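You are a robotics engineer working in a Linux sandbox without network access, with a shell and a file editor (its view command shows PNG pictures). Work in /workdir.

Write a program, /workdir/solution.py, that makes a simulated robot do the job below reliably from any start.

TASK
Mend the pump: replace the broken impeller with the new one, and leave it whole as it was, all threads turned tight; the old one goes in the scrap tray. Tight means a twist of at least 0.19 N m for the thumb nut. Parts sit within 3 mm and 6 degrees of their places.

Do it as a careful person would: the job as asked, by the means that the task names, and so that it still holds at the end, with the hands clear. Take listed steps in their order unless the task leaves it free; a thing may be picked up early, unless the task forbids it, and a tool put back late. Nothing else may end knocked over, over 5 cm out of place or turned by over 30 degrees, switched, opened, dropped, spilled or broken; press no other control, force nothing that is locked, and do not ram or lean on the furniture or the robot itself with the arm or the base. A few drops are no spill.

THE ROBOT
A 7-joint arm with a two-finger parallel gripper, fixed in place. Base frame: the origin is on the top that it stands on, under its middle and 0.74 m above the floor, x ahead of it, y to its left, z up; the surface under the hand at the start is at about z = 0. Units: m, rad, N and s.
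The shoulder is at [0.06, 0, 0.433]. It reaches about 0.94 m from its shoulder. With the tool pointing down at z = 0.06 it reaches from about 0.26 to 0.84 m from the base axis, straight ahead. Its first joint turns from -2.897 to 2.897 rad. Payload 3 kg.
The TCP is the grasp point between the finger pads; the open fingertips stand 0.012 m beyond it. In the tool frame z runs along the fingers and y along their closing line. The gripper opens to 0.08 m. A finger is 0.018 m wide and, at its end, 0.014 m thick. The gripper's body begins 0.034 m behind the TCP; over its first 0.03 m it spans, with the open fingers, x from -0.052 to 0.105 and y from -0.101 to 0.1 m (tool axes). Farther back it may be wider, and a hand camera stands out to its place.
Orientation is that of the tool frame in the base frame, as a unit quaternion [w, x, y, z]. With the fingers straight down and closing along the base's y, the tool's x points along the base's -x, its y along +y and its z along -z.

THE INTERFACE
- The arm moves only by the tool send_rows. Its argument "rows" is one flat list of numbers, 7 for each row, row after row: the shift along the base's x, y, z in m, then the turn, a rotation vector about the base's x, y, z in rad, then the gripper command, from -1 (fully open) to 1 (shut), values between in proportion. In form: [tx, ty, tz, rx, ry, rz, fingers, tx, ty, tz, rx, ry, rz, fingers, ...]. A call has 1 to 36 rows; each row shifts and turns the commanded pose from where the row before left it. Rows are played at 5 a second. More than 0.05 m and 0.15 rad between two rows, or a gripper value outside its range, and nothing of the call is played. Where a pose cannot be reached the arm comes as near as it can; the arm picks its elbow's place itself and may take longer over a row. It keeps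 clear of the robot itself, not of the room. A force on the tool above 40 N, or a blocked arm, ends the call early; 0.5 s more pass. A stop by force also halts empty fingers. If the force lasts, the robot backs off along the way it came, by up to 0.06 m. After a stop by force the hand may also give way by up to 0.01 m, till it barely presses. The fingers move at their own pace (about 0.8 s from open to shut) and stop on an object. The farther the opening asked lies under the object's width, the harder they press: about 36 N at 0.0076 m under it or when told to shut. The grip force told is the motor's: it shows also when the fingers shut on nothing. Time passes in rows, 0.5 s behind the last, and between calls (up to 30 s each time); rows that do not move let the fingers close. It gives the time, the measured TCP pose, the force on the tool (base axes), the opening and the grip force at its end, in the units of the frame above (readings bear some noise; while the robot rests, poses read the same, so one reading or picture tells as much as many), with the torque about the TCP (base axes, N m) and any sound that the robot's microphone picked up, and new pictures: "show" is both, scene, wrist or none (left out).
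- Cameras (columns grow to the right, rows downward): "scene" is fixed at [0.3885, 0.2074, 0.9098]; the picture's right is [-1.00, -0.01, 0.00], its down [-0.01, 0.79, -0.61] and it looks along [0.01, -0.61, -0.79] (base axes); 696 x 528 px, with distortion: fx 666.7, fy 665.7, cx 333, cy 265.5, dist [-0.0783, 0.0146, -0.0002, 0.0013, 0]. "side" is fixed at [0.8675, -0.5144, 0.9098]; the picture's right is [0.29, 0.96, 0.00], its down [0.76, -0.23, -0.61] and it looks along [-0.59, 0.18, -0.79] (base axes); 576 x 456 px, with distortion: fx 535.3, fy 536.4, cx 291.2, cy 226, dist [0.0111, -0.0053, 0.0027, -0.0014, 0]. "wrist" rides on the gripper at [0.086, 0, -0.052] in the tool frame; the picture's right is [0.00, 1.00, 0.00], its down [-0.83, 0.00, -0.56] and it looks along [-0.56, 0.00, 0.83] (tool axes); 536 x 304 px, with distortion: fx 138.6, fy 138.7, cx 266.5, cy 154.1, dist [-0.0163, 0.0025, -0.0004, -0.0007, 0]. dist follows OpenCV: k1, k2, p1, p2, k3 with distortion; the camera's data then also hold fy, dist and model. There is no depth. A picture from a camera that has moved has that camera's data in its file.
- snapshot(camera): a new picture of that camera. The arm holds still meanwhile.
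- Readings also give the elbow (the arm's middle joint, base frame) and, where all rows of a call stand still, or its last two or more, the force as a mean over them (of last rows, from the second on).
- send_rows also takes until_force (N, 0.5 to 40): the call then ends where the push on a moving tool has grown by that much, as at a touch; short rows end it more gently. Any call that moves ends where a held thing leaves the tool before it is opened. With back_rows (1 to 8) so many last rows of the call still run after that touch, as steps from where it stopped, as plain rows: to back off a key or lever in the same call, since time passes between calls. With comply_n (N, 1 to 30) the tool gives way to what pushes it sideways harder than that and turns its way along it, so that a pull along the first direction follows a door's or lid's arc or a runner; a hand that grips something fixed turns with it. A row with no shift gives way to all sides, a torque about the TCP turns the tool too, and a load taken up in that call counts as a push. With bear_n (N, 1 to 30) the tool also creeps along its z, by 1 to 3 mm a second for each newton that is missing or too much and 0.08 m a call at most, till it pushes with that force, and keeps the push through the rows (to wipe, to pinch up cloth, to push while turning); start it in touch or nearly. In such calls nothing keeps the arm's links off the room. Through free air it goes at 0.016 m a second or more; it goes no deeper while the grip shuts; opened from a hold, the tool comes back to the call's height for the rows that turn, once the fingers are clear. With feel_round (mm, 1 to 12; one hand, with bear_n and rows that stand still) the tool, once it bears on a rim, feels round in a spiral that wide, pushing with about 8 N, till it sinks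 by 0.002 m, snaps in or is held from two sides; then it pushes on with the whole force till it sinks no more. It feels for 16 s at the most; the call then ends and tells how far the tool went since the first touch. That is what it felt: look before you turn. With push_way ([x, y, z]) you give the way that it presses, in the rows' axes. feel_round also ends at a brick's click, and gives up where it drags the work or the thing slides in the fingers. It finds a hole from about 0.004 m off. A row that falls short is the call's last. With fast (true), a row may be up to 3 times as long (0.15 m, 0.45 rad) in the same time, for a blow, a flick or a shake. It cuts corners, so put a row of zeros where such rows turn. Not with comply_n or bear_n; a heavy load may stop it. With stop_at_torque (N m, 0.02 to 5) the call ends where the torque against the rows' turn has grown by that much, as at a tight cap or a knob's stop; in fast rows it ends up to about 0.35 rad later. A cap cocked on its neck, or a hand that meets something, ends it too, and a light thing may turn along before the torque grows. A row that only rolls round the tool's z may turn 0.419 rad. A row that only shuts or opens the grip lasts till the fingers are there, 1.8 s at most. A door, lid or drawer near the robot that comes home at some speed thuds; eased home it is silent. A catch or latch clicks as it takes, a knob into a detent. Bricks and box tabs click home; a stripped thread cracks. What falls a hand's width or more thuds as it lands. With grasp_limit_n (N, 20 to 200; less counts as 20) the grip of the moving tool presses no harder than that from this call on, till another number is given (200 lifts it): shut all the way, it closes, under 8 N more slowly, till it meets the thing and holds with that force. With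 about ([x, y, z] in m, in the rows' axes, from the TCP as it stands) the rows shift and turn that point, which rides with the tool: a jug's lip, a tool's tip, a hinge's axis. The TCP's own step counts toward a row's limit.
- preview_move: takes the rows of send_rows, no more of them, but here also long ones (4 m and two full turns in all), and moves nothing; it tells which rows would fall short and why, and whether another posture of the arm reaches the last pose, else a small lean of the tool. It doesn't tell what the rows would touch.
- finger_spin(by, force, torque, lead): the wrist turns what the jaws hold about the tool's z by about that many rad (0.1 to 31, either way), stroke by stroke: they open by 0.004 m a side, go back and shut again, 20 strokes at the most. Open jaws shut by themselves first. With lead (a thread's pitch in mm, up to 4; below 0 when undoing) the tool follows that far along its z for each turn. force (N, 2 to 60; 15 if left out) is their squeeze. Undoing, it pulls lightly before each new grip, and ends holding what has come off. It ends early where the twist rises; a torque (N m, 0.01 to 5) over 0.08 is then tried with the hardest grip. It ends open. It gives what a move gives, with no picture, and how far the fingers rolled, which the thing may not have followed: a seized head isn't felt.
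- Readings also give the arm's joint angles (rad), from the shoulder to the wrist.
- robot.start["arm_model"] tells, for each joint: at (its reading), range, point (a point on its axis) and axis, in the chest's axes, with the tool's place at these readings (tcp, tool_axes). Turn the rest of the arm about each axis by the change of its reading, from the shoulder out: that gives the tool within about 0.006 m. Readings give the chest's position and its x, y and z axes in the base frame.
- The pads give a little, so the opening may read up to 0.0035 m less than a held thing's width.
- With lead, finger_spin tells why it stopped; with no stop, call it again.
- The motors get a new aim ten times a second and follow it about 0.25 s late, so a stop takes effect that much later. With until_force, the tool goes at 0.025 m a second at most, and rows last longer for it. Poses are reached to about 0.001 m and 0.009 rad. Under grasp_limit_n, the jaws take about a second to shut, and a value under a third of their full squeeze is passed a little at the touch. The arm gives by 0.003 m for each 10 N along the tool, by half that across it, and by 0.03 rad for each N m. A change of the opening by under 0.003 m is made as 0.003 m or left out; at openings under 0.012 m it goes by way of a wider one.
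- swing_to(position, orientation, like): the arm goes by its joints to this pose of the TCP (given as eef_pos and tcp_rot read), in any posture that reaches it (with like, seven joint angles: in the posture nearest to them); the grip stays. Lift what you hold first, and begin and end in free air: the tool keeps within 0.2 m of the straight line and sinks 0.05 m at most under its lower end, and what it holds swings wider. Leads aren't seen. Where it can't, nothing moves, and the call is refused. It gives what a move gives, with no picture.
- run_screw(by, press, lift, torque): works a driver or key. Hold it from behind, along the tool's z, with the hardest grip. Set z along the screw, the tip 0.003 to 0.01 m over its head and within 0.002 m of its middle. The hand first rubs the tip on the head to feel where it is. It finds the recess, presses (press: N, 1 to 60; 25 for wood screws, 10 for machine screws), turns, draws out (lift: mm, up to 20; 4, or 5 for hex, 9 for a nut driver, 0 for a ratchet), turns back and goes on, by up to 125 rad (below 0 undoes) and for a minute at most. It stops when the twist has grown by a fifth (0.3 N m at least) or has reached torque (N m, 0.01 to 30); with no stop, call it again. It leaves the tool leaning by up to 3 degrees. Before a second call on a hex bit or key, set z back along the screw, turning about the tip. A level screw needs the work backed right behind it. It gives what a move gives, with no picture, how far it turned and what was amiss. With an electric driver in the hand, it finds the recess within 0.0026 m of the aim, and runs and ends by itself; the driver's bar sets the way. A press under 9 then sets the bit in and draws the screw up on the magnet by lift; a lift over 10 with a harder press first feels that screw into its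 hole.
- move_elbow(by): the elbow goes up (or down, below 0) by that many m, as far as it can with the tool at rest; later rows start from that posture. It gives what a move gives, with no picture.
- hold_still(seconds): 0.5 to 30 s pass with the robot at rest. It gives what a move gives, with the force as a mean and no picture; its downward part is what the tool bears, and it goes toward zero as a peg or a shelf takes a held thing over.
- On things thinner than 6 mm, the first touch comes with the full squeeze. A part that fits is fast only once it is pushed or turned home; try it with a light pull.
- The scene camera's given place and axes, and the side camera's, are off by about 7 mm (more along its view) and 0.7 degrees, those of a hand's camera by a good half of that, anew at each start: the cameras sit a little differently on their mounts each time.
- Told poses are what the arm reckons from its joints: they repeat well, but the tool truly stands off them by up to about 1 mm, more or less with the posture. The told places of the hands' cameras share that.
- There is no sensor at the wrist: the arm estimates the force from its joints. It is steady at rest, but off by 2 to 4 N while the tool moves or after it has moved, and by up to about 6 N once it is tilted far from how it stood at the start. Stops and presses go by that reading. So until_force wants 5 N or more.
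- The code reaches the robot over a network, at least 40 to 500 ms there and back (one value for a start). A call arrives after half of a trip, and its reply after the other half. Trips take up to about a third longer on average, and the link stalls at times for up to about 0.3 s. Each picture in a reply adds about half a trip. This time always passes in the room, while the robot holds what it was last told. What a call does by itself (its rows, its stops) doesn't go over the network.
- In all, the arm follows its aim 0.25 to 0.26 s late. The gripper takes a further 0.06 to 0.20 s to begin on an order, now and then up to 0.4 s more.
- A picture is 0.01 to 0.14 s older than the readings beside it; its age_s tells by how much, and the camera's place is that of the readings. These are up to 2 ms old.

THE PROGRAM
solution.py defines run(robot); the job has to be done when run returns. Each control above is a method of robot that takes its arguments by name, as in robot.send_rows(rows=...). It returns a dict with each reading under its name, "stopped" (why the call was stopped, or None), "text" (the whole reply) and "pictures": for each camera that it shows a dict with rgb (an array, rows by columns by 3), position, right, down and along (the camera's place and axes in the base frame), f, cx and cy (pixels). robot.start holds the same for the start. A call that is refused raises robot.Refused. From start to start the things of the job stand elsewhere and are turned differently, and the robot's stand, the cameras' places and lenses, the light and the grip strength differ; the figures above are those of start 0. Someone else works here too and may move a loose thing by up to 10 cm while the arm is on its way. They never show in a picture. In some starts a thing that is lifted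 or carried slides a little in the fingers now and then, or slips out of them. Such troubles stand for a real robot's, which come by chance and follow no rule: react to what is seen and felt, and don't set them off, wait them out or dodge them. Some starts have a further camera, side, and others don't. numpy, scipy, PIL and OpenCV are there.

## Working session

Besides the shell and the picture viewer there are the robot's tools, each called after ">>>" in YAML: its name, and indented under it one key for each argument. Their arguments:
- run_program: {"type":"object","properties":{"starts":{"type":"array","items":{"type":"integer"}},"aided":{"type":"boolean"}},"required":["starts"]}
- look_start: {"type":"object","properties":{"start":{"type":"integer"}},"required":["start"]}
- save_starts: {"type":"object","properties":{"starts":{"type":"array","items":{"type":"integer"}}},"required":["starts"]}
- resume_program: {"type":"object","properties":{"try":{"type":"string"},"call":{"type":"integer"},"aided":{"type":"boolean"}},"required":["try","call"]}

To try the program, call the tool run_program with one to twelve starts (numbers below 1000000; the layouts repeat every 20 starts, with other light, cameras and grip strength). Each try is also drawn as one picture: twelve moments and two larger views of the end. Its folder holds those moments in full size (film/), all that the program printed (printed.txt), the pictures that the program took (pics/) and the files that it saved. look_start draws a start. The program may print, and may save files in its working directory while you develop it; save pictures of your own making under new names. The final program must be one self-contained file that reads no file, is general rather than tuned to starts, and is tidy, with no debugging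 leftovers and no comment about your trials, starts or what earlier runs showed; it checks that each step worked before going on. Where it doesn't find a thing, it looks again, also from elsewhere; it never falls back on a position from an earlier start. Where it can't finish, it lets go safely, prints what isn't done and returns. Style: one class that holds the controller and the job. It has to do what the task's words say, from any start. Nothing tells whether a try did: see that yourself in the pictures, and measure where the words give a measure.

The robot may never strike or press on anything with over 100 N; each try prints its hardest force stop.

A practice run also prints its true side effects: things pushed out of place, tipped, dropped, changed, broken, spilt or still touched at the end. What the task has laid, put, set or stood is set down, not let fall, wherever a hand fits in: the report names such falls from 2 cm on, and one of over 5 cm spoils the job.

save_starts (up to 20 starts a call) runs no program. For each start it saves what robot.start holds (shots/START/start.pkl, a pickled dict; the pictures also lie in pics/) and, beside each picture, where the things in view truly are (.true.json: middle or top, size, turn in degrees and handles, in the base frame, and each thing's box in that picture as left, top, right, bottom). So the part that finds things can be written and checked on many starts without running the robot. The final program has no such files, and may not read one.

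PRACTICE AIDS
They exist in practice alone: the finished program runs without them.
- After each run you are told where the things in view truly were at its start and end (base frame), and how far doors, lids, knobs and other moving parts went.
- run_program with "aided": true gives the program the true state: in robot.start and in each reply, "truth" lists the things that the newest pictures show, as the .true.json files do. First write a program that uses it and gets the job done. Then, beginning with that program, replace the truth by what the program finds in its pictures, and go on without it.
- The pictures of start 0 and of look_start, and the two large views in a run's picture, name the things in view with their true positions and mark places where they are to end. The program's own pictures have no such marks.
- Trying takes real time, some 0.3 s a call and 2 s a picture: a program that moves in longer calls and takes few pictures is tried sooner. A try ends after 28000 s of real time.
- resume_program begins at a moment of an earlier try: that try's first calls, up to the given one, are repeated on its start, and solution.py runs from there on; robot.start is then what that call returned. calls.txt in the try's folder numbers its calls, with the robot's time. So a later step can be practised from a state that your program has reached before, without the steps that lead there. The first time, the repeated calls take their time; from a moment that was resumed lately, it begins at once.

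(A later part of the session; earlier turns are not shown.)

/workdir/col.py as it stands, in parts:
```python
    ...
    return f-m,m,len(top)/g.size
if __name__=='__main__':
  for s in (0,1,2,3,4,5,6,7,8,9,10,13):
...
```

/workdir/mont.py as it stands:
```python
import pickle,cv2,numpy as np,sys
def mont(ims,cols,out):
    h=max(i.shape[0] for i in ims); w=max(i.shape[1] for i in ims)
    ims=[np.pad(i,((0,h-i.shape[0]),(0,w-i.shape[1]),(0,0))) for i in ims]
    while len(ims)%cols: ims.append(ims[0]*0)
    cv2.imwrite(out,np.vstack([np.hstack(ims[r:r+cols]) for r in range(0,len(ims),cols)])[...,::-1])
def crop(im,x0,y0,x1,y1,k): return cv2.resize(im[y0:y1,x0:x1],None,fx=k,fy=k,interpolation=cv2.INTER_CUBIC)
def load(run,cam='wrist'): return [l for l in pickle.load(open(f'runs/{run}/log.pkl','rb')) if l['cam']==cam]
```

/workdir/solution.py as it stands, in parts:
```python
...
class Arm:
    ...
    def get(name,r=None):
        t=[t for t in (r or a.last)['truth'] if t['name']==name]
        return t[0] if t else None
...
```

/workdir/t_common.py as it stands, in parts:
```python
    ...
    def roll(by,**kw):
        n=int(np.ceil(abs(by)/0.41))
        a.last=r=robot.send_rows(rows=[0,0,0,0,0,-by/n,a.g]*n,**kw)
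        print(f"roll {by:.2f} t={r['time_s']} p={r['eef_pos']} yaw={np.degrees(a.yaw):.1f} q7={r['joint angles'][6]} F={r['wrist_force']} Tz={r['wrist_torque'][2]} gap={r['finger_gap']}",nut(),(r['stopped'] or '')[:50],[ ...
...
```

View /workdir/v/a.png

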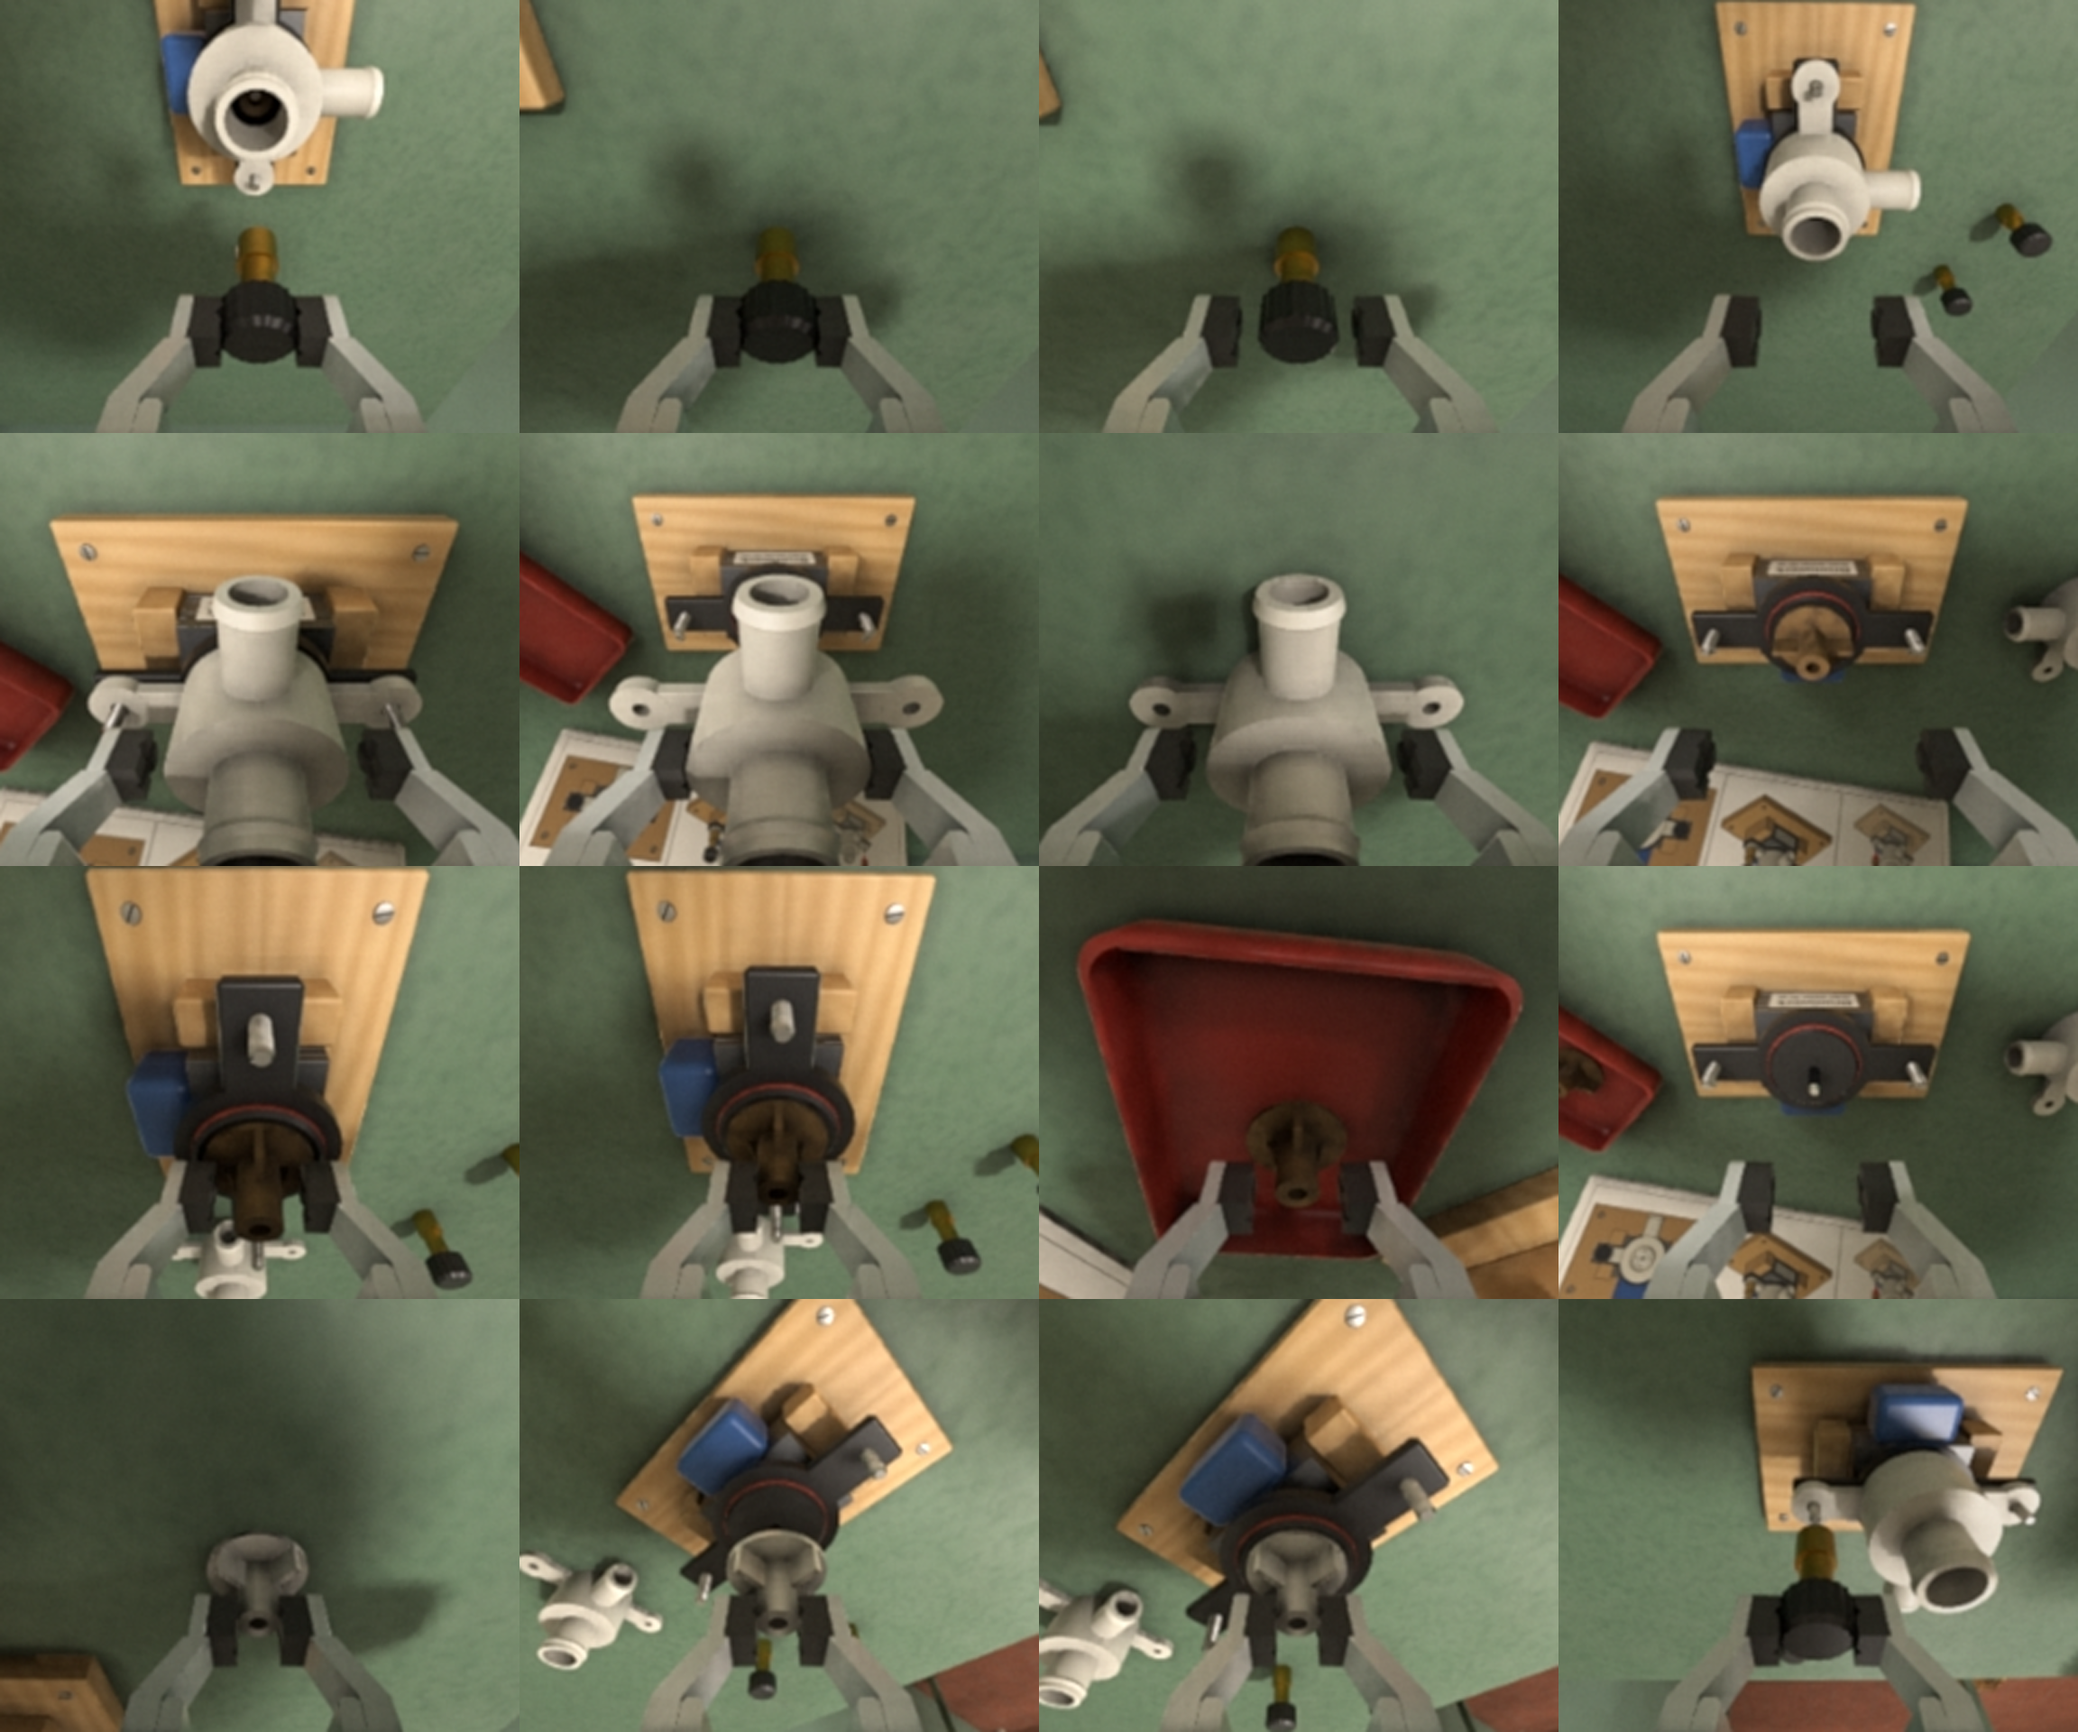

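```bash
cd /workdir; cat > vis.py <<'E'
import cv2
import numpy as np
from scipy.spatial.transform import Rotation

PI = np.pi
TOP, WHITE, BLACK, WOOD, RED, BRASS, BLUE, BROWN, OTHER = range(9)


def placed(x=0.0, y=0.0, z=0.0, yaw=0.0, pitch=0.0, roll=0.0):
    """The 4 x 4 pose with this origin and these angles."""
    pose = np.eye(4)
    pose[:3, :3] = Rotation.from_euler("ZYX", [yaw, pitch, roll]).as_matrix()
    pose[:3, 3] = x, y, z
    return pose


def apply(pose, points):
    return np.asarray(points) @ pose[:3, :3].T + pose[:3, 3]


def prism(foot, head, colour, smooth=False):
    """A convex solid between two polygons that run counter-clockwise from foot to head."""
    return np.array([foot, head], float), colour, smooth


def disc(radius, z0, z1, colour, x=0.0):
    a = np.arange(20) * PI / 10
    ring = [(x + radius * 1.008 * c, radius * 1.008 * s) for c, s in zip(np.cos(a), np.sin(a))]
    return prism([(*p, z0) for p in ring], [(*p, z1) for p in ring], colour, True)


def block(x0, x1, y0, y1, z0, z1, colour):
    ring = [(x0, y0), (x1, y0), (x1, y1), (x0, y1)]
    return prism([(*p, z0) for p in ring], [(*p, z1) for p in ring], colour)


def moved(pose, solids):
    return [(apply(pose, rings), colour, smooth) for rings, colour, smooth in solids]


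def faces(rings):
    """Outward normals and offsets of a prism's faces: its sides, then its foot and head."""
    foot, head = rings
    along = np.roll(foot, -1, 0) - foot
    axis = np.cross(along[0], along[1])
    normals = np.vstack([np.cross(along, head - foot), -axis, axis])
    normals /= np.linalg.norm(normals, axis=1)[:, None]
    return normals, np.einsum("ij,ij->i", normals, np.vstack([foot, foot[0], head[0]]))


def cast(eye, targets, solids, shrink=0.0):
    """For each ray from the eye through a target: how far it gets (1 at the target) and the colour it meets."""
    rays = targets - eye
    depth, met = np.full(len(rays), np.inf), np.full(len(rays), TOP)
    for rings, colour, _ in solids:
        normals, offsets = faces(rings)
        rate = rays @ normals.T
        t = (offsets - shrink - normals @ eye) / np.where(np.abs(rate) < 1e-12, 1e-12, rate)
        enter = np.where(rate < 0, t, 0).max(1)
        hit = (enter < np.where(rate >= 0, t, np.inf).min(1)) & (enter < depth)
        depth[hit], met[hit] = enter[hit], colour
    return depth, met


def outline(eye, solids, spacing):
    """Points on the solids' edges that face the eye, with the edges' directions."""
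    starts, ends = [], []
    for rings, _, smooth in solids:
        normals, offsets = faces(rings)
        front = normals @ eye > offsets
        side, before = front[:-2], np.roll(front[:-2], 1)
        for ring, cap in zip(rings, front[-2:]):
            starts.append(ring[side | cap])
            ends.append(np.roll(ring, -1, 0)[side | cap])
        upright = side != before if smooth else side | before
        starts.append(rings[0][upright])
        ends.append(rings[1][upright])
    starts, steps = np.vstack(starts), np.vstack(ends) - np.vstack(starts)
    lengths = np.linalg.norm(steps, axis=1)
    run = np.cumsum(lengths)
    at = np.arange(spacing / 2, run[-1], spacing)
    edge = np.searchsorted(run, at)
    ways = steps[edge] / lengths[edge, None]
    return starts[edge] + ways * (at - run[edge] + lengths[edge])[:, None], ways


def nut(d):
    return [disc(d['nr0'], 0, d['nz0'], BRASS), disc(d['nr1'], d['nz0'], d['nz1'], BRASS), disc(d['kr'], d['nz1'], d['kz'], BLACK)]


def housing(d):
    outlet = moved(placed(z=d['oz'], roll=PI / 2), [disc(d['or'], 0.026, d['ol'], WHITE)])
    return [disc(d['hr'], 0, d['hz'], WHITE), disc(d['ir'], d['hz'], d['iz'], WHITE), disc(d['br'], d['iz'] - 0.001, d['iz'] + 0.0002, OTHER),
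            block(-0.054, 0.054, -d['ew'], d['ew'], 0, 0.0058, WHITE), disc(d['er'], 0, 0.006, WHITE, 0.054), disc(d['er'], 0, 0.006, WHITE, -0.054)] + outlet


def impeller(d, colour=WHITE, vanes=(0, PI / 2)):
    solids = [disc(d['dr'], 0, d['dz'], colour), disc(d['ur'], d['dz'], d['uz'], colour), disc(d['ub'], d['uz'] - 0.001, d['uz'] + 0.0002, OTHER)]
    for yaw in vanes:
        solids += moved(placed(yaw=yaw), [block(-d['vl'], d['vl'], -d['vw'], d['vw'], d['dz'], d['vz'], colour)])
    return solids


def stand(d):
    return [block(-d['bx'], d['bx'], -d['by'], d['by'], 0, d['bz'], WOOD),
            block(-d['mx'], d['mx'], -d['my'], d['my'], d['bz'], d['mz'], OTHER),
            block(-d['cx'], d['cx'], d['my'], d['cy'], d['cz0'], d['cz1'], BLUE),
            disc(d['pr'], d['mz'], 0.06, BLACK), block(-d['px'], d['px'], -d['py'], d['py'], d['pz'], 0.0598, BLACK)]


def pump(d):
    return stand(d) + moved(placed(z=0.06), housing(d)) + moved(placed(0.054, 0, 0.066), nut(d)) + moved(placed(-0.054, 0, 0.066), nut(d))


D = dict(nr0=0.009, nz0=0.014, nr1=0.007, nz1=0.034, kr=0.0128, kz=0.05, oz=0.02, ol=0.057, hr=0.029, hz=0.038, ir=0.0155, iz=0.06, br=0.011, ew=0.009, er=0.012,
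         dr=0.02, dz=0.002, ur=0.007, uz=0.025, ub=0.003, vl=0.02, vw=0.001, vz=0.014,
         bx=0.088, by=0.058, bz=0.012, mx=0.031, my=0.029, mz=0.05, cx=0.022, cy=0.05, cz0=0.015, cz1=0.045, pr=0.032, px=0.066, py=0.012, pz=0.054)
D['or'] = 0.011


def hand(gap):
    """The gripper in the tool frame."""
    solids = [block(-0.034, 0.034, -0.104, 0.104, -0.11, -0.033, OTHER)]
    for s in (-1, 1):
        y0, y1 = sorted((s * (gap / 2 - 0.001), s * (gap / 2 + 0.015)))
        y2, y3 = sorted((s * (gap / 2 + 0.002), s * (gap / 2 + 0.03)))
        tip = [(-0.0105, y0), (0.0105, y0), (0.0105, y1), (-0.0105, y1)]
        root = [(-0.013, y2), (0.013, y2), (0.013, y3), (-0.013, y3)]
        solids.append(prism([(*p, -0.008) for p in tip], [(*p, 0.013) for p in tip], OTHER))
        solids.append(prism([(*p, -0.034) for p in root], [(*p, -0.008) for p in tip], OTHER))
    return solids


def make_view(picture, hidden=()):
    logs = np.log(picture["rgb"].astype(np.float32) + 8)
    tone = np.dstack([logs.mean(2), logs[..., 0] - logs[..., 1], logs[..., 2] - logs[..., 1]])
    tone = cv2.GaussianBlur(tone, (0, 0), 0.6)
    green = (tone[..., 1] < -0.04) & (tone[..., 2] < -0.08)
    tone -= np.median(tone[green], 0)
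    camera = np.eye(4)
    camera[:3] = np.transpose([picture[k] for k in ("right", "down", "along", "position")])
    camera[:3, :3] = Rotation.from_matrix(camera[:3, :3]).as_matrix()
    return dict(camera=camera, tone=tone, hidden=list(hidden), rgb=picture["rgb"], focal=np.array([picture["f"], picture.get("fy", picture["f"])]),
                middle=np.array([picture["cx"], picture["cy"]]), dist=np.array(picture.get("dist", np.zeros(5))))


def project(view, points, camera=None):
    camera = view["camera"] if camera is None else camera
    local = (points - camera[:3, 3]) @ camera[:3, :3]
    xy = local[..., :2] / np.maximum(local[..., 2:], 1e-4)
    x, y = xy[..., 0], xy[..., 1]
    k1, k2, p1, p2, k3 = view["dist"]
    r2 = np.minimum(x * x + y * y, 1.3 * np.sum((view["middle"] / view["focal"]) ** 2))
    radial = 1 + r2 * (k1 + r2 * (k2 + r2 * k3))
    u = x * (radial + 2 * p1 * y) + p2 * (r2 + 2 * x * x)
    v = y * (radial + 2 * p2 * x) + p1 * (r2 + 2 * y * y)
    return np.stack([u, v], -1) * view["focal"] + view["middle"]


def sample(image, pixels, outside=0.0):
    """The image at a two-dimensional array of pixels."""
    return cv2.remap(image, np.clip(pixels, -99, 9999).astype(np.float32), None, cv2.INTER_LINEAR, borderValue=(outside,) * 4)


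def framed(view, pixels, margin=0):
    return np.all((pixels >= margin) & (pixels <= np.array(view["tone"].shape[1::-1]) - 1 - margin), -1)


def edges(view, solids, reach, camera=None):
    """Matches the solids' visible edges with the picture's: points, normals, where they are seen, and weights."""
    camera = view["camera"] if camera is None else camera
    eye = camera[:3, 3]
    spacing = 1.5 * np.linalg.norm(solids[0][0].mean((0, 1)) - eye) / view["focal"][0]
    points, ways = outline(eye, solids, spacing)
    pixels = project(view, points, camera)
    seen = (cast(eye, points, solids + view["hidden"], 1e-4)[0] > 1) & framed(view, pixels, reach + 2)
    points, ways, pixels = points[seen], ways[seen], pixels[seen]
    if not len(points):
        return points, pixels, pixels, np.zeros(0)
    normals = (project(view, points + 1e-4 * ways, camera) - pixels)[:, ::-1] * (1, -1)
    normals /= np.linalg.norm(normals, axis=1)[:, None] + 1e-12
    steps = np.arange(-reach - 1, reach + 1.1, 0.25)
    tone = sample(view["tone"], pixels[:, None] + normals[:, None] * steps[:, None])
    slope = np.linalg.norm((tone[:, 6:] - tone[:, :-6]) * (LUM, 1, 1), axis=2)
    steps = steps[3:-3]
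    peak = (slope[:, 1:-1] >= slope[:, :-2]) & (slope[:, 1:-1] >= slope[:, 2:])
    merit = peak * np.minimum(slope[:, 1:-1], CAP) * np.exp(-(steps[1:-1] / reach) ** 2)
    best = merit.argmax(1) + 1
    rows = np.arange(len(best))
    a, b, c = (slope[rows, best + k] for k in (-1, 0, 1))
    shift = steps[best] + 0.125 * np.clip((a - c) / np.minimum(a - 2 * b + c, -1e-6), -1, 1)
    weights = np.clip(b / CAP, 0, 1) * (merit.max(1) > 0)
    return points, normals, pixels + normals * shift[:, None], weights

LUM, CAP = 0.5, 0.15


def fit(views, solids, pose_of, start, spread, reaches=(5, 3, 2, 1.5, 1.5), mount_of=None):
    """Least squares on edges. pose_of(p) poses the solids; spread is how far each entry of p may stray from its start."""
    p = np.array(start, float)
    spread = np.array(spread, float)
    for reach in reaches:
        eye = lambda view, q: view["camera"] @ mount_of(q) if mount_of else view["camera"]
        found = [edges(v, moved(pose_of(p), solids), reach, eye(v, p)) for v in views]
        back = np.linalg.inv(pose_of(p))

        def misses(q):
            step = pose_of(q) @ back
            return np.concatenate([np.sum((project(v, apply(step, f[0]), eye(v, q)) - f[2]) * f[1], 1) for v, f in zip(views, found)])

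        miss = misses(p)
        slopes = np.transpose([misses(p + s * 0.01) - miss for s in np.diag(spread)]) / 0.01
        strength = np.concatenate([f[3] for f in found])
        change = np.zeros(len(p))
        for _ in range(5):
            weights = strength / (1 + ((miss + slopes @ change) / (0.3 * reach)) ** 2)
            change = np.linalg.solve(slopes.T * weights @ slopes + 3 * np.eye(len(p)), -slopes.T * weights @ miss - 3 * (p - start) / spread)
        p += change * spread
    return p, float(np.mean(strength / (1 + ((miss + slopes @ change) / 0.7) ** 2))) if len(miss) else 0.0


def draw(view, solids, k=5, camera=None, pad=14, box=None):
    camera = view["camera"] if camera is None else camera
    eye = camera[:3, 3]
    points, _ = outline(eye, solids, 0.6 * np.linalg.norm(solids[0][0].mean((0, 1)) - eye) / view["focal"][0])
    px = project(view, points[cast(eye, points, solids + view["hidden"], 1e-4)[0] > 1], camera)
    im = cv2.resize(view["rgb"], None, fx=k, fy=k, interpolation=cv2.INTER_CUBIC)
    for u, v in px:
        if -5 < u < 2000 and -5 < v < 2000: cv2.circle(im, (int((u + .5) * k), int((v + .5) * k)), 1, (255, 0, 255), -1)
    if box is None:
        if not len(px): return im[:50, :50]
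        box = (*np.maximum(px.min(0) - pad, 0).astype(int), *(px.max(0) + pad).astype(int))
    return im[box[1] * k:box[3] * k, box[0] * k:box[2] * k]
E
cat > data.py <<'E'
import pickle, json, numpy as np
from vis import *
from mont import mont
STARTS=(0,1,2,3,4,5,6,7,8,9,10,13)
def tcp(l):
    T=np.eye(4); q=l['q']; T[:3,:3]=Rotation.from_quat([q[1],q[2],q[3],q[0]]).as_matrix(); T[:3,3]=l['p']; return T
def view(l): return make_view(l['pic'], moved(tcp(l),hand(l['gap'])))
def log(run): return pickle.load(open(f'runs/{run}/log.pkl','rb'))
def truth(s): return json.load(open(f'shots/{s}/pics/000_scene.true.json'))['things']+json.load(open(f'shots/{s}/pics/000_side.true.json'))['things']
def thing(T,name):
    t=[t for t in T if t['name']==name]; return t[0] if t else None
def pump_true(s):
    T=truth(s); n=[t['centre'][:2] for t in T if t['name']=='thumb nut']; h=thing(T,'pump housing'); Y=np.radians(h['yaw'])
    c=np.mean(np.unique(n,axis=0),0); return np.r_[c,Y]
def mount(q):
    M=np.eye(4); M[:3,3]=q[:3]; M[:3,:3]=Rotation.from_rotvec(q[3:6]).as_matrix(); return M
E
cat > t1.py <<'E'
from data import *
import time
ims=[]
for s in STARTS:
    L=[l for l in log(f'014_start{s}') if l['tag'] in('cal','c0')]
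    V=[view(l) for l in L]; t=pump_true(s); t0=time.time()
    pose=lambda p: placed(p[0],p[1],0,p[2])
    p,q=fit(V,pump(D),pose,np.r_[t,np.zeros(6)],[.005,.005,.05]+[.004]*3+[.007]*3,reaches=(8,6,4,3,2,2,1.5,1.5),mount_of=lambda p:mount(p[3:]))
    print(s,((p[:2]-t[:2])*1e3).round(1),np.degrees(p[2]-t[2]).round(2),(p[3:6]*1e3).round(1),np.degrees(p[6:]).round(2),round(q,2),round(time.time()-t0,1))
    if s in(0,3): ims+=[draw(v,moved(pose(p),pump(D)),camera=v['camera']@mount(p[3:]),box=(190,45,350,215)) for v in V[1:]]
mont(ims,3,'v/a.png')
E
python t1.py
```

```text
0 [0.4 0.1] -0.54 [ 0.4  3.1 -3.4] [-0.39  0.28  0.17] 0.42 0.4
1 [ 0.1 -1.1] -0.12 [ 0.6 -0.6 -7.2] [-0.56  0.24  0.12] 0.52 0.4
2 [0.3 1.6] 0.22 [ 0.4 -6.1  3.4] [-0.48  0.   -0.02] 0.5 0.5
3 [-0.9  1. ] 0.16 [-1.4  0.1  9.9] [-0.61  0.71  0.53] 0.38 0.5
4 [ 0.7 -0.1] -0.18 [ 3.2 -1.3 -6.3] [-0.06  0.04 -0.04] 0.55 0.4
5 [ 0.1 -0.6] -0.05 [ 0.4 -1.5 -1.1] [-0.16  0.02  0.  ] 0.52 0.4
6 [ 0.1 -0.1] 0.26 [ 1.6 -1.4  7.9] [-0.78  0.09  0.03] 0.49 0.4
7 [0.3 0.5] -0.08 [ 5.6  0.7 -5.5] [-0.38 -0.16 -0.21] 0.47 0.4
8 [1.1 0.5] -0.11 [-2.3 -1.4 -6.2] [-0.02 -0.32 -0.18] 0.54 0.4
9 [-0.9  1.3] 0.13 [-3.6 -1.5  1.4] [-0.41  0.16  0.17] 0.5 0.4
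10 [0.5 1.3] -0.22 [0.1 0.4 6.1] [-0.82  0.14  0.11] 0.52 0.5
13 [-0.2  0.3] 0.04 [-2.1  0.1  1.4] [-0.46 -0.07 -0.01] 0.46 0.5
```

View /workdir/v/a.png

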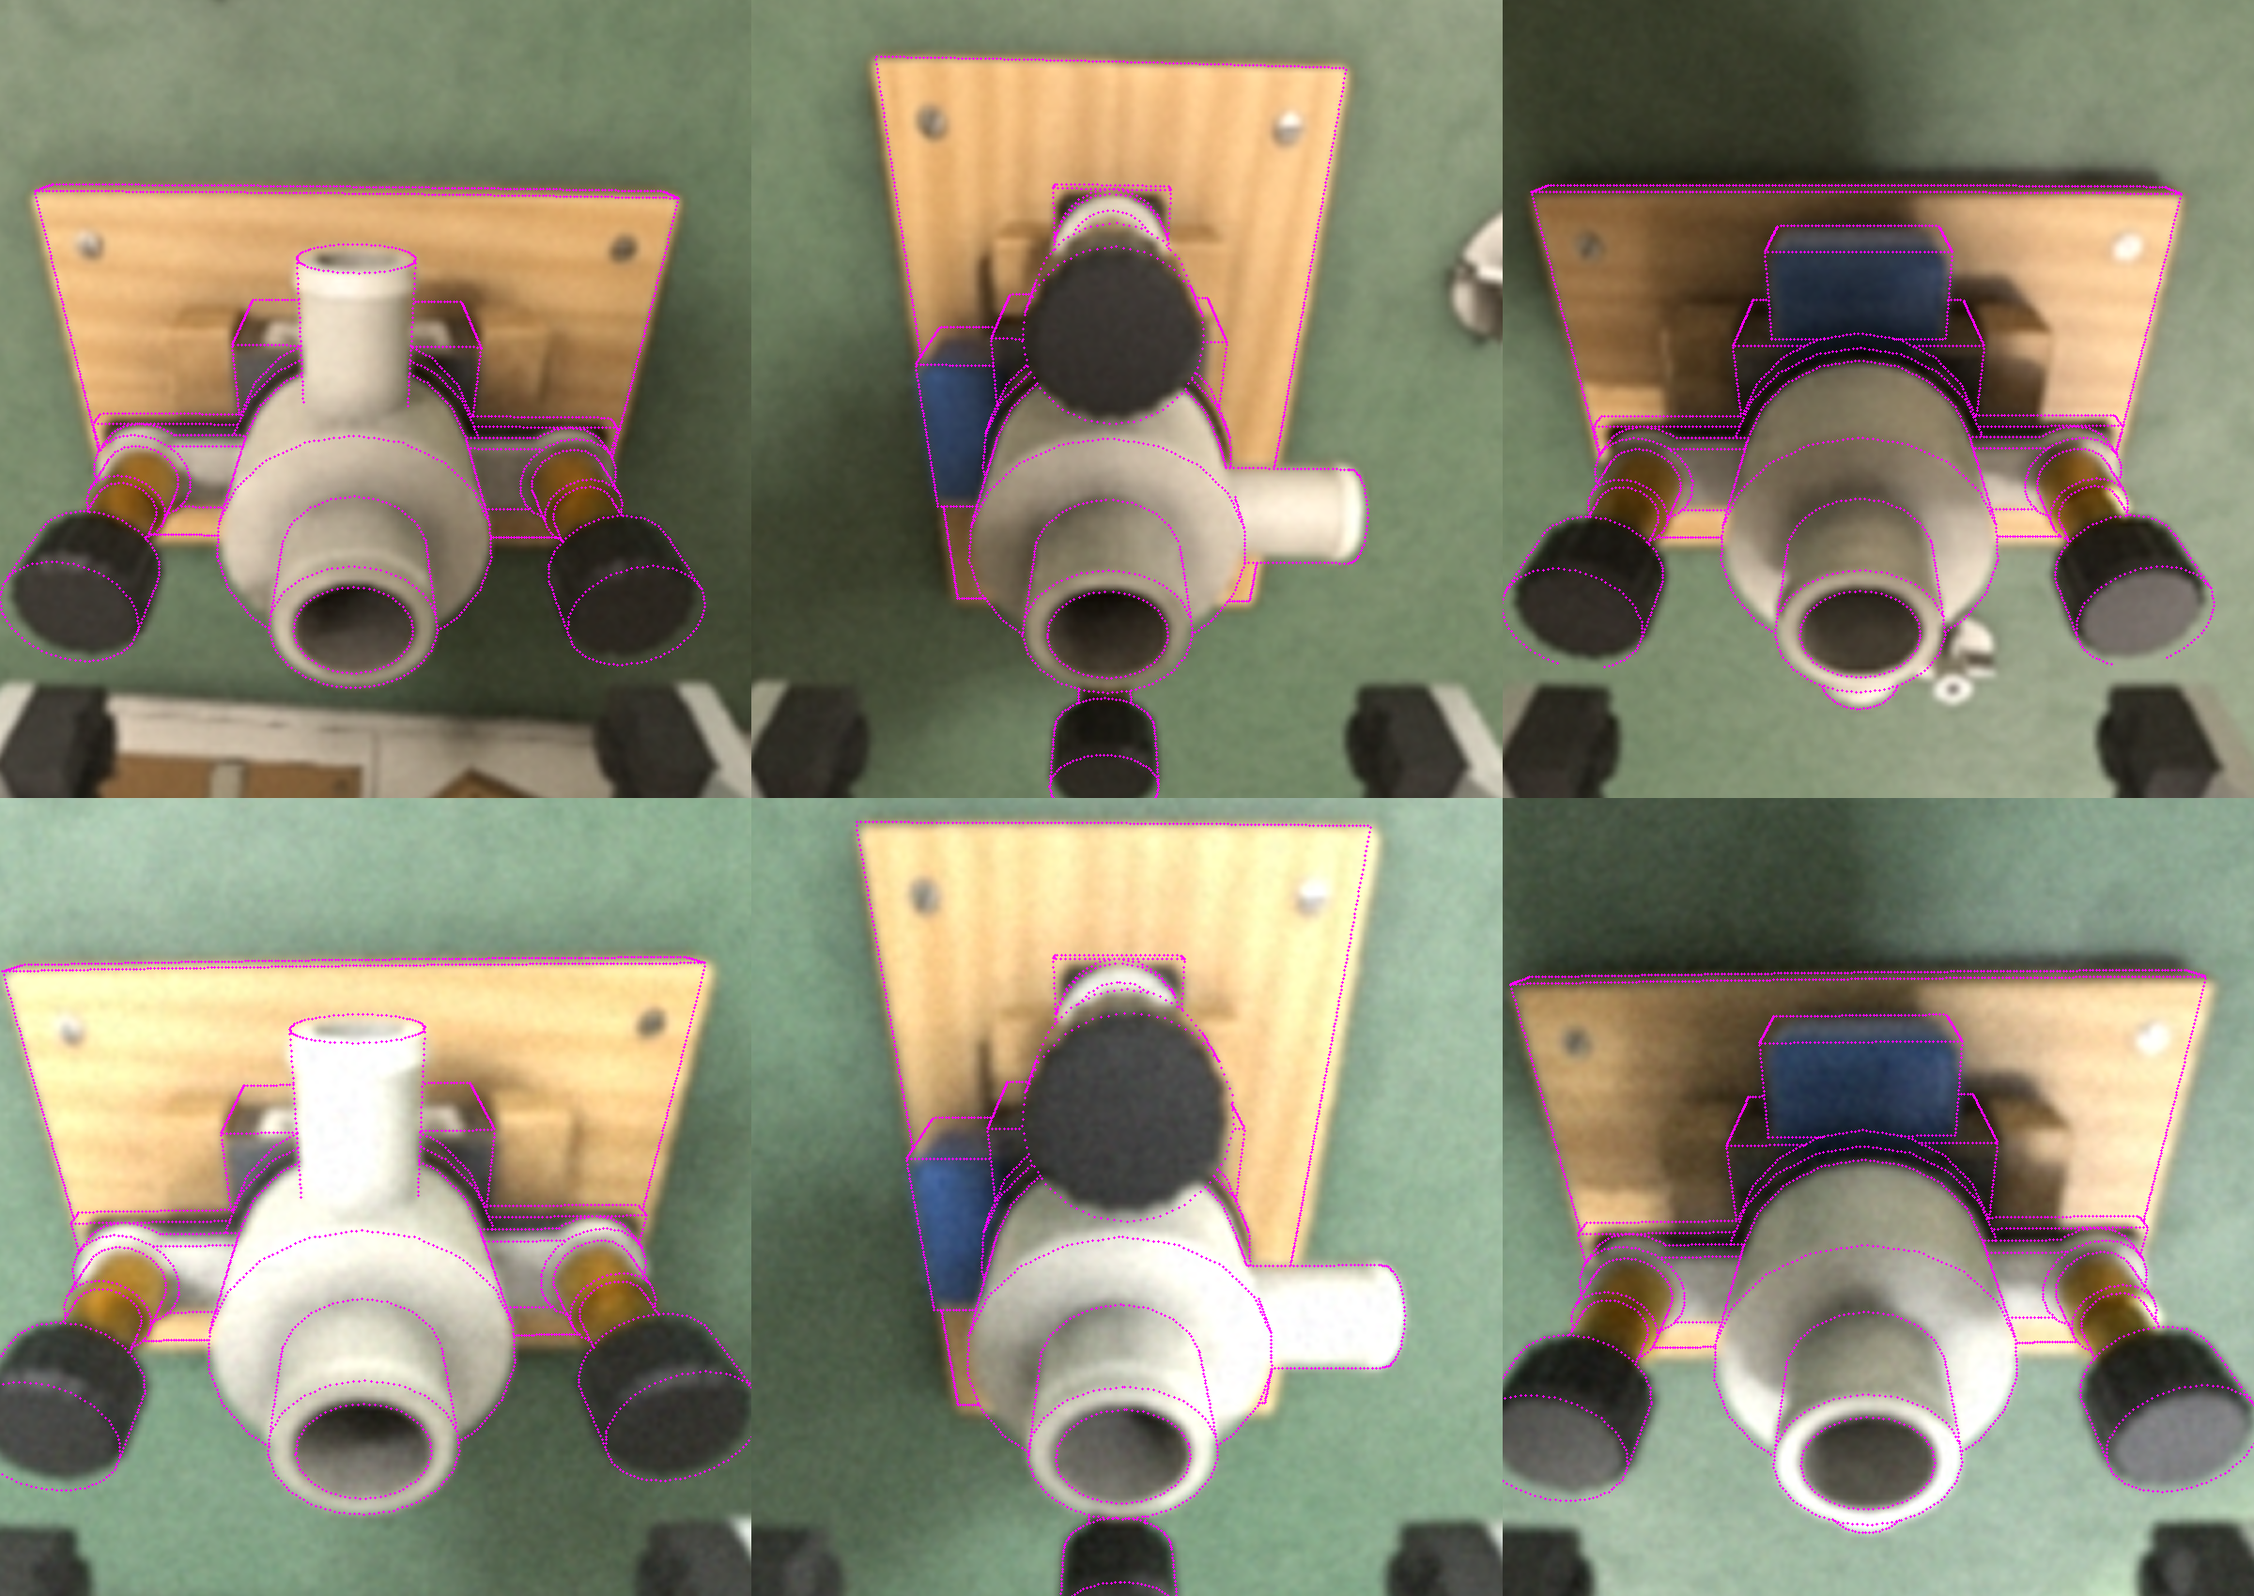

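```bash
cd /workdir; python - <<'E'
s=open('vis.py').read()
s=s.replace('''    tone = sample(view["tone"], pixels[:, None] + normals[:, None] * steps[:, None])
    slope = np.linalg.norm((tone[:, 6:] - tone[:, :-6]) * (LUM, 1, 1), axis=2)
''','''    across = sample(view["smooth"], pixels[:, None] + normals[:, None] * steps[:, None])
    change = (across[:, 6:] - across[:, :-6]) / across.mean((1, 2))[:, None, None]
    light = change.mean(2, keepdims=True)
    slope = np.linalg.norm(change - light * (1 - LUM), axis=2)
''')
s=s.replace('''    return dict(camera=camera, tone=tone,''','''    smooth = cv2.GaussianBlur((picture["rgb"].astype(np.float32) + 8) ** GAM, (0, 0), 0.6)
    return dict(camera=camera, tone=tone, smooth=smooth,''')
s=s.replace("LUM, CAP = 0.5, 0.15","LUM, CAP, GAM = 0.3, 0.15, 1.0")
open('vis.py','w').write(s)
E
cat > ba.py <<'E'
from data import *
import vis,sys
def owner(points,solids):
    "barycentric-like attachment: nearest edge of the solids"
    V=np.vstack([s[0].reshape(-1,3) for s in solids]); A=[];B=[];o=0
    for r,_,_ in solids:
        K=r.shape[1]; i=np.arange(K)
        A+=[o+i,o+K+i,o+i];B+=[o+(i+1)%K,o+K+(i+1)%K,o+K+i];o+=2*K
    A=np.concatenate(A);B=np.concatenate(B); a=V[A];d=V[B]-a
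    f=np.clip(np.einsum('nej,ej->ne',points[:,None]-a,d)/np.sum(d*d,1),0,1)
    e=np.linalg.norm(a+f[...,None]*d-points[:,None],axis=2).argmin(1)
    return A[e],B[e],f[np.arange(len(e)),e]
def pts(own,solids):
    V=np.vstack([s[0].reshape(-1,3) for s in solids]); A,B,f=own
    return V[A]+(V[B]-V[A])*f[:,None]
def bundle(groups,d,keys,reaches):
    "groups: dict(views, model(d,p)->solids, p, p0, spread, mount(p))"
    d=dict(d)
    for reach in reaches:
        H=np.eye(len(keys))*1.0; b=np.zeros(len(keys)); parts=[]; Q=[]
        for g in groups:
            p=g['p']; S=g['model'](d,p)
            F=[edges(v,S,reach,v['camera']@g['mount'](p)) for v in g['views']]
            O=[owner(f[0],S) for f in F]
            def miss(d,p):
                S=g['model'](d,p)
                return np.concatenate([np.sum((project(v,pts(o,S),v['camera']@g['mount'](p))-f[2])*f[1],1) for v,f,o in zip(g['views'],F,O)])
            m=miss(d,p); w=np.concatenate([f[3] for f in F]); Q.append(np.mean(w/(1+(m/.7)**2))); w=w/(1+(m/(.3*reach))**2)
            Jp=np.transpose([miss(d,p+s*.01)-m for s in np.diag(g['spread'])])/.01
            Jd=np.transpose([miss({**d,k:d[k]+1e-5},p)-m for k in keys])/.01
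            Hp=np.linalg.inv(Jp.T*w@Jp+3*np.eye(len(p))); C=Jp.T*w@Jd; bp=-Jp.T*w@m-3*(p-g['p0'])/g['spread']
            H+=Jd.T*w@Jd-C.T@Hp@C; b+=-Jd.T*w@m-C.T@Hp@bp; parts.append((Hp,C,bp))
        x=np.linalg.solve(H,b)
        for k,v in zip(keys,x): d[k]+=v*1e-3
        for g,(Hp,C,bp) in zip(groups,parts): g['p']=g['p']+Hp@(bp-C@x)*g['spread']
    print('quality',np.mean(Q).round(3),{k:round(d[k]*1e3,1) for k in keys})
    return d
if __name__=='__main__':
  for gam in (1.0,2.2):
    vis.GAM=gam; vis.CAP=.15*gam
    G=[]
    for s in STARTS:
        V=[view(l) for l in log(f'014_start{s}') if l['tag'] in('cal','c0')]; t=pump_true(s)
        sp=np.array([.005,.005,.05]+[.004]*3+[.007]*3); p0=np.r_[t,np.zeros(6)]
        p,q=fit(V,pump(D),lambda p: placed(p[0],p[1],0,p[2]),p0,sp,reaches=(8,6,4,3,2),mount_of=lambda p:mount(p[3:]))
        G.append(dict(views=V,model=lambda d,p:moved(placed(p[0],p[1],0,p[2]),pump(d)),p=p,p0=p0,spread=sp,mount=lambda p:mount(p[3:])))
    keys='nr0 nr1 nz1 kr kz oz ol or hr hz ir br ew er bx by bz mx my mz cx cy cz0 cz1 pr px py'.split()
    d=bundle(G,D,keys,(3,3,3,2,2,2,2,1.5,1.5,1.5))
    for s,g in zip(STARTS,G):
        p=g['p'];t=g['p0']; print(s,((p[:2]-t[:2])*1e3).round(1),np.degrees(p[2]-t[2]).round(2),(p[3:6]*1e3).round(1),np.degrees(p[6:]).round(2))
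    pickle.dump((d,{s:g['p'] for s,g in zip(STARTS,G)}),open(f'ba{gam}.pkl','wb'))
E
time python ba.py
```

```text
quality 0.658 {'nr0': np.float64(8.5), 'nr1': np.float64(8.5), 'nz1': np.float64(34.1), 'kr': np.float64(13.0), 'kz': np.float64(48.0), 'oz': np.float64(18.2), 'ol': np.float64(57.3), 'or': np.float64(10.8), 'hr': np.float64(29.2), 'hz': np.float64(35.0), 'ir': np.float64(15.1), 'br': np.float64(11.7), 'ew': np.float64(8.8), 'er': np.float64(12.1), 'bx': np.float64(89.4), 'by': np.float64(59.4), 'bz': np.float64(13.1), 'mx': np.float64(33.2), 'my': np.float64(26.8), 'mz': np.float64(44.3), 'cx': np.float64(21.2), 'cy': np.float64(51.5), 'cz0': np.float64(19.0), 'cz1': np.float64(41.8), 'pr': np.float64(31.9), 'px': np.float64(64.9), 'py': np.float64(11.3)}
0 [0.2 0.1] -0.42 [ 0.4  3.8 -5.4] [-0.05  0.25  0.15]
1 [ 0.1 -1. ] -0.07 [  0.6  -0.3 -10.4] [-0.56  0.26  0.11]
2 [0.3 1.4] 0.35 [ 0.1 -5.8  1. ] [-0.37  0.05  0.01]
3 [-1.   0.9] 0.23 [-0.3  1.1  8.9] [0.02 0.17 0.12]
4 [ 0.8 -0.2] -0.16 [ 3.1 -0.4 -8.4] [ 0.25  0.06 -0.01]
5 [ 0.2 -0.6] -0.12 [ 0.3 -0.9 -3.6] [-0.01  0.05  0.02]
6 [ 0.1 -0.1] 0.29 [ 1.4 -0.6  6.3] [-0.5   0.18  0.09]
7 [0.3 0.5] -0.03 [ 5.9  1.1 -8.3] [-0.25 -0.22 -0.27]
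8 [1.  0.4] -0.24 [-1.9 -0.5 -8.6] [ 0.17 -0.49 -0.3 ]
9 [-1.   1.2] 0.13 [-3.7 -0.7 -0.2] [-0.13  0.11  0.09]
10 [0.5 1.3] -0.2 [-0.1  1.5  3.8] [-0.49  0.2   0.13]
13 [-0.3  0.3] 0.11 [-2.4  0.9 -0.7] [-0.19  0.01  0.07]
quality 0.64 {'nr0': np.float64(8.8), 'nr1': np.float64(8.5), 'nz1': np.float64(34.0), 'kr': np.float64(13.1), 'kz': np.float64(48.1), 'oz': np.float64(18.4), 'ol': np.float64(57.2), 'or': np.float64(10.7), 'hr': np.float64(29.1), 'hz': np.float64(34.9), 'ir': np.float64(15.1), 'br': np.float64(11.9), 'ew': np.float64(8.6), 'er': np.float64(12.0), 'bx': np.float64(89.2), 'by': np.float64(59.1), 'bz': np.float64(12.9), 'mx': np.float64(33.2), 'my': np.float64(29.1), 'mz': np.float64(46.6), 'cx': np.float64(20.7), 'cy': np.float64(50.3), 'cz0': np.float64(15.7), 'cz1': np.float64(44.1), 'pr': np.float64(32.1), 'px': np.float64(65.9), 'py': np.float64(11.5)}
0 [0.2 0.2] -0.44 [ 0.4  3.8 -5.5] [-0.04  0.26  0.16]
1 [ 0.1 -1. ] -0.08 [  0.6  -0.4 -10.4] [-0.56  0.25  0.1 ]
2 [0.3 1.5] 0.32 [ 0.1 -5.8  1.1] [-0.36  0.06  0.02]
3 [-1.1  0.9] 0.25 [-0.3  1.2  8.7] [0.08 0.16 0.1 ]
4 [ 0.8 -0.1] -0.18 [ 3.  -0.4 -8.3] [ 0.24  0.07 -0.01]
5 [ 0.2 -0.6] -0.1 [ 0.3 -0.9 -3.6] [-0.02  0.04  0.02]
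6 [ 0.1 -0.1] 0.28 [ 1.4 -0.6  6.3] [-0.48  0.18  0.08]
7 [0.2 0.5] -0.04 [ 5.9  1.1 -8.4] [-0.24 -0.22 -0.27]
8 [1.  0.4] -0.25 [-1.9 -0.6 -8.6] [ 0.17 -0.5  -0.3 ]
9 [-1.   1.2] 0.13 [-3.7 -0.7 -0.2] [-0.14  0.11  0.09]
10 [0.5 1.3] -0.2 [-0.2  1.5  3.9] [-0.48  0.21  0.13]
13 [-0.3  0.3] 0.1 [-2.4  0.9 -0.8] [-0.18 -0.    0.07]
real	1m12.876s
user	1m34.118s
sys	0m3.298s
```

```bash
cd /workdir; cat >> vis.py <<'E'

D.update(nr0=.0085, nr1=.0085, kr=.013, kz=.0483, oz=.0182, ol=.0572, hr=.0291, hz=.035, ir=.0151, br=.0118, ew=.0088, bx=.0894, by=.0594, bz=.013, mx=.033, my=.027, mz=.045, cx=.021, cy=.051, cz0=.018, cz1=.042, pr=.032, px=.065, py=.0114)
D['or'] = .0108
E
cat > t2.py <<'E'
from ba import *
_,P=pickle.load(open('ba1.0.pkl','rb'))
G=[];ims=[]
for s in STARTS:
    L=[l for l in log(f'014_start{s}') if l['tag']=='imp']
    V=[view(l) for l in L]
    for v in V: v['camera']=v['camera']@mount(P[s][3:])
    t=thing(L[1]['truth'],'new impeller'); p0=np.r_[t['centre'][:2],np.radians(t['yaw'])]
    sp=np.array([.004,.004,.2])
    p,q=fit(V,impeller(D),lambda p: placed(p[0],p[1],0,p[2]),p0,sp,reaches=(3,2,2,1.5))
    G.append(dict(views=V,model=lambda d,p:moved(placed(p[0],p[1],0,p[2]),impeller(d)),p=p,p0=p0,spread=sp,mount=lambda p:np.eye(4)))
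d=bundle(G,D,'dr dz ur uz ub vl vw vz'.split(),(2,2,2,1.5,1.5,1.5))
for s,g in zip(STARTS,G):
    p=g['p'];t=g['p0']; print(s,((p[:2]-t[:2])*1e3).round(1),np.degrees(p[2]-t[2]).round(1))
    ims.append(draw(g['views'][1],g['model'](d,p),k=8,pad=8))
mont(ims,4,'v/a.png')
E
python t2.py
```

```text
quality 0.646 {'dr': np.float64(20.3), 'dz': np.float64(1.0), 'ur': np.float64(7.7), 'uz': np.float64(24.1), 'ub': np.float64(3.1), 'vl': np.float64(20.3), 'vw': np.float64(1.5), 'vz': np.float64(13.0)}
0 [-0.5 -0.6] 0.0
1 [ 0.8 -0.6] 0.1
2 [-0.2  0. ] 0.2
3 [-0.8  0.1] -0.0
4 [ 1.9 -0.7] 0.1
5 [-0.5 -1.7] -0.6
6 [0.8 0.3] 0.6
7 [0.2 2.2] -0.2
8 [ 0.9 -1. ] 0.1
9 [-0.1  1.9] -0.2
10 [ 0.1 -0.2] -0.7
13 [0.4 0.5] 0.1
```

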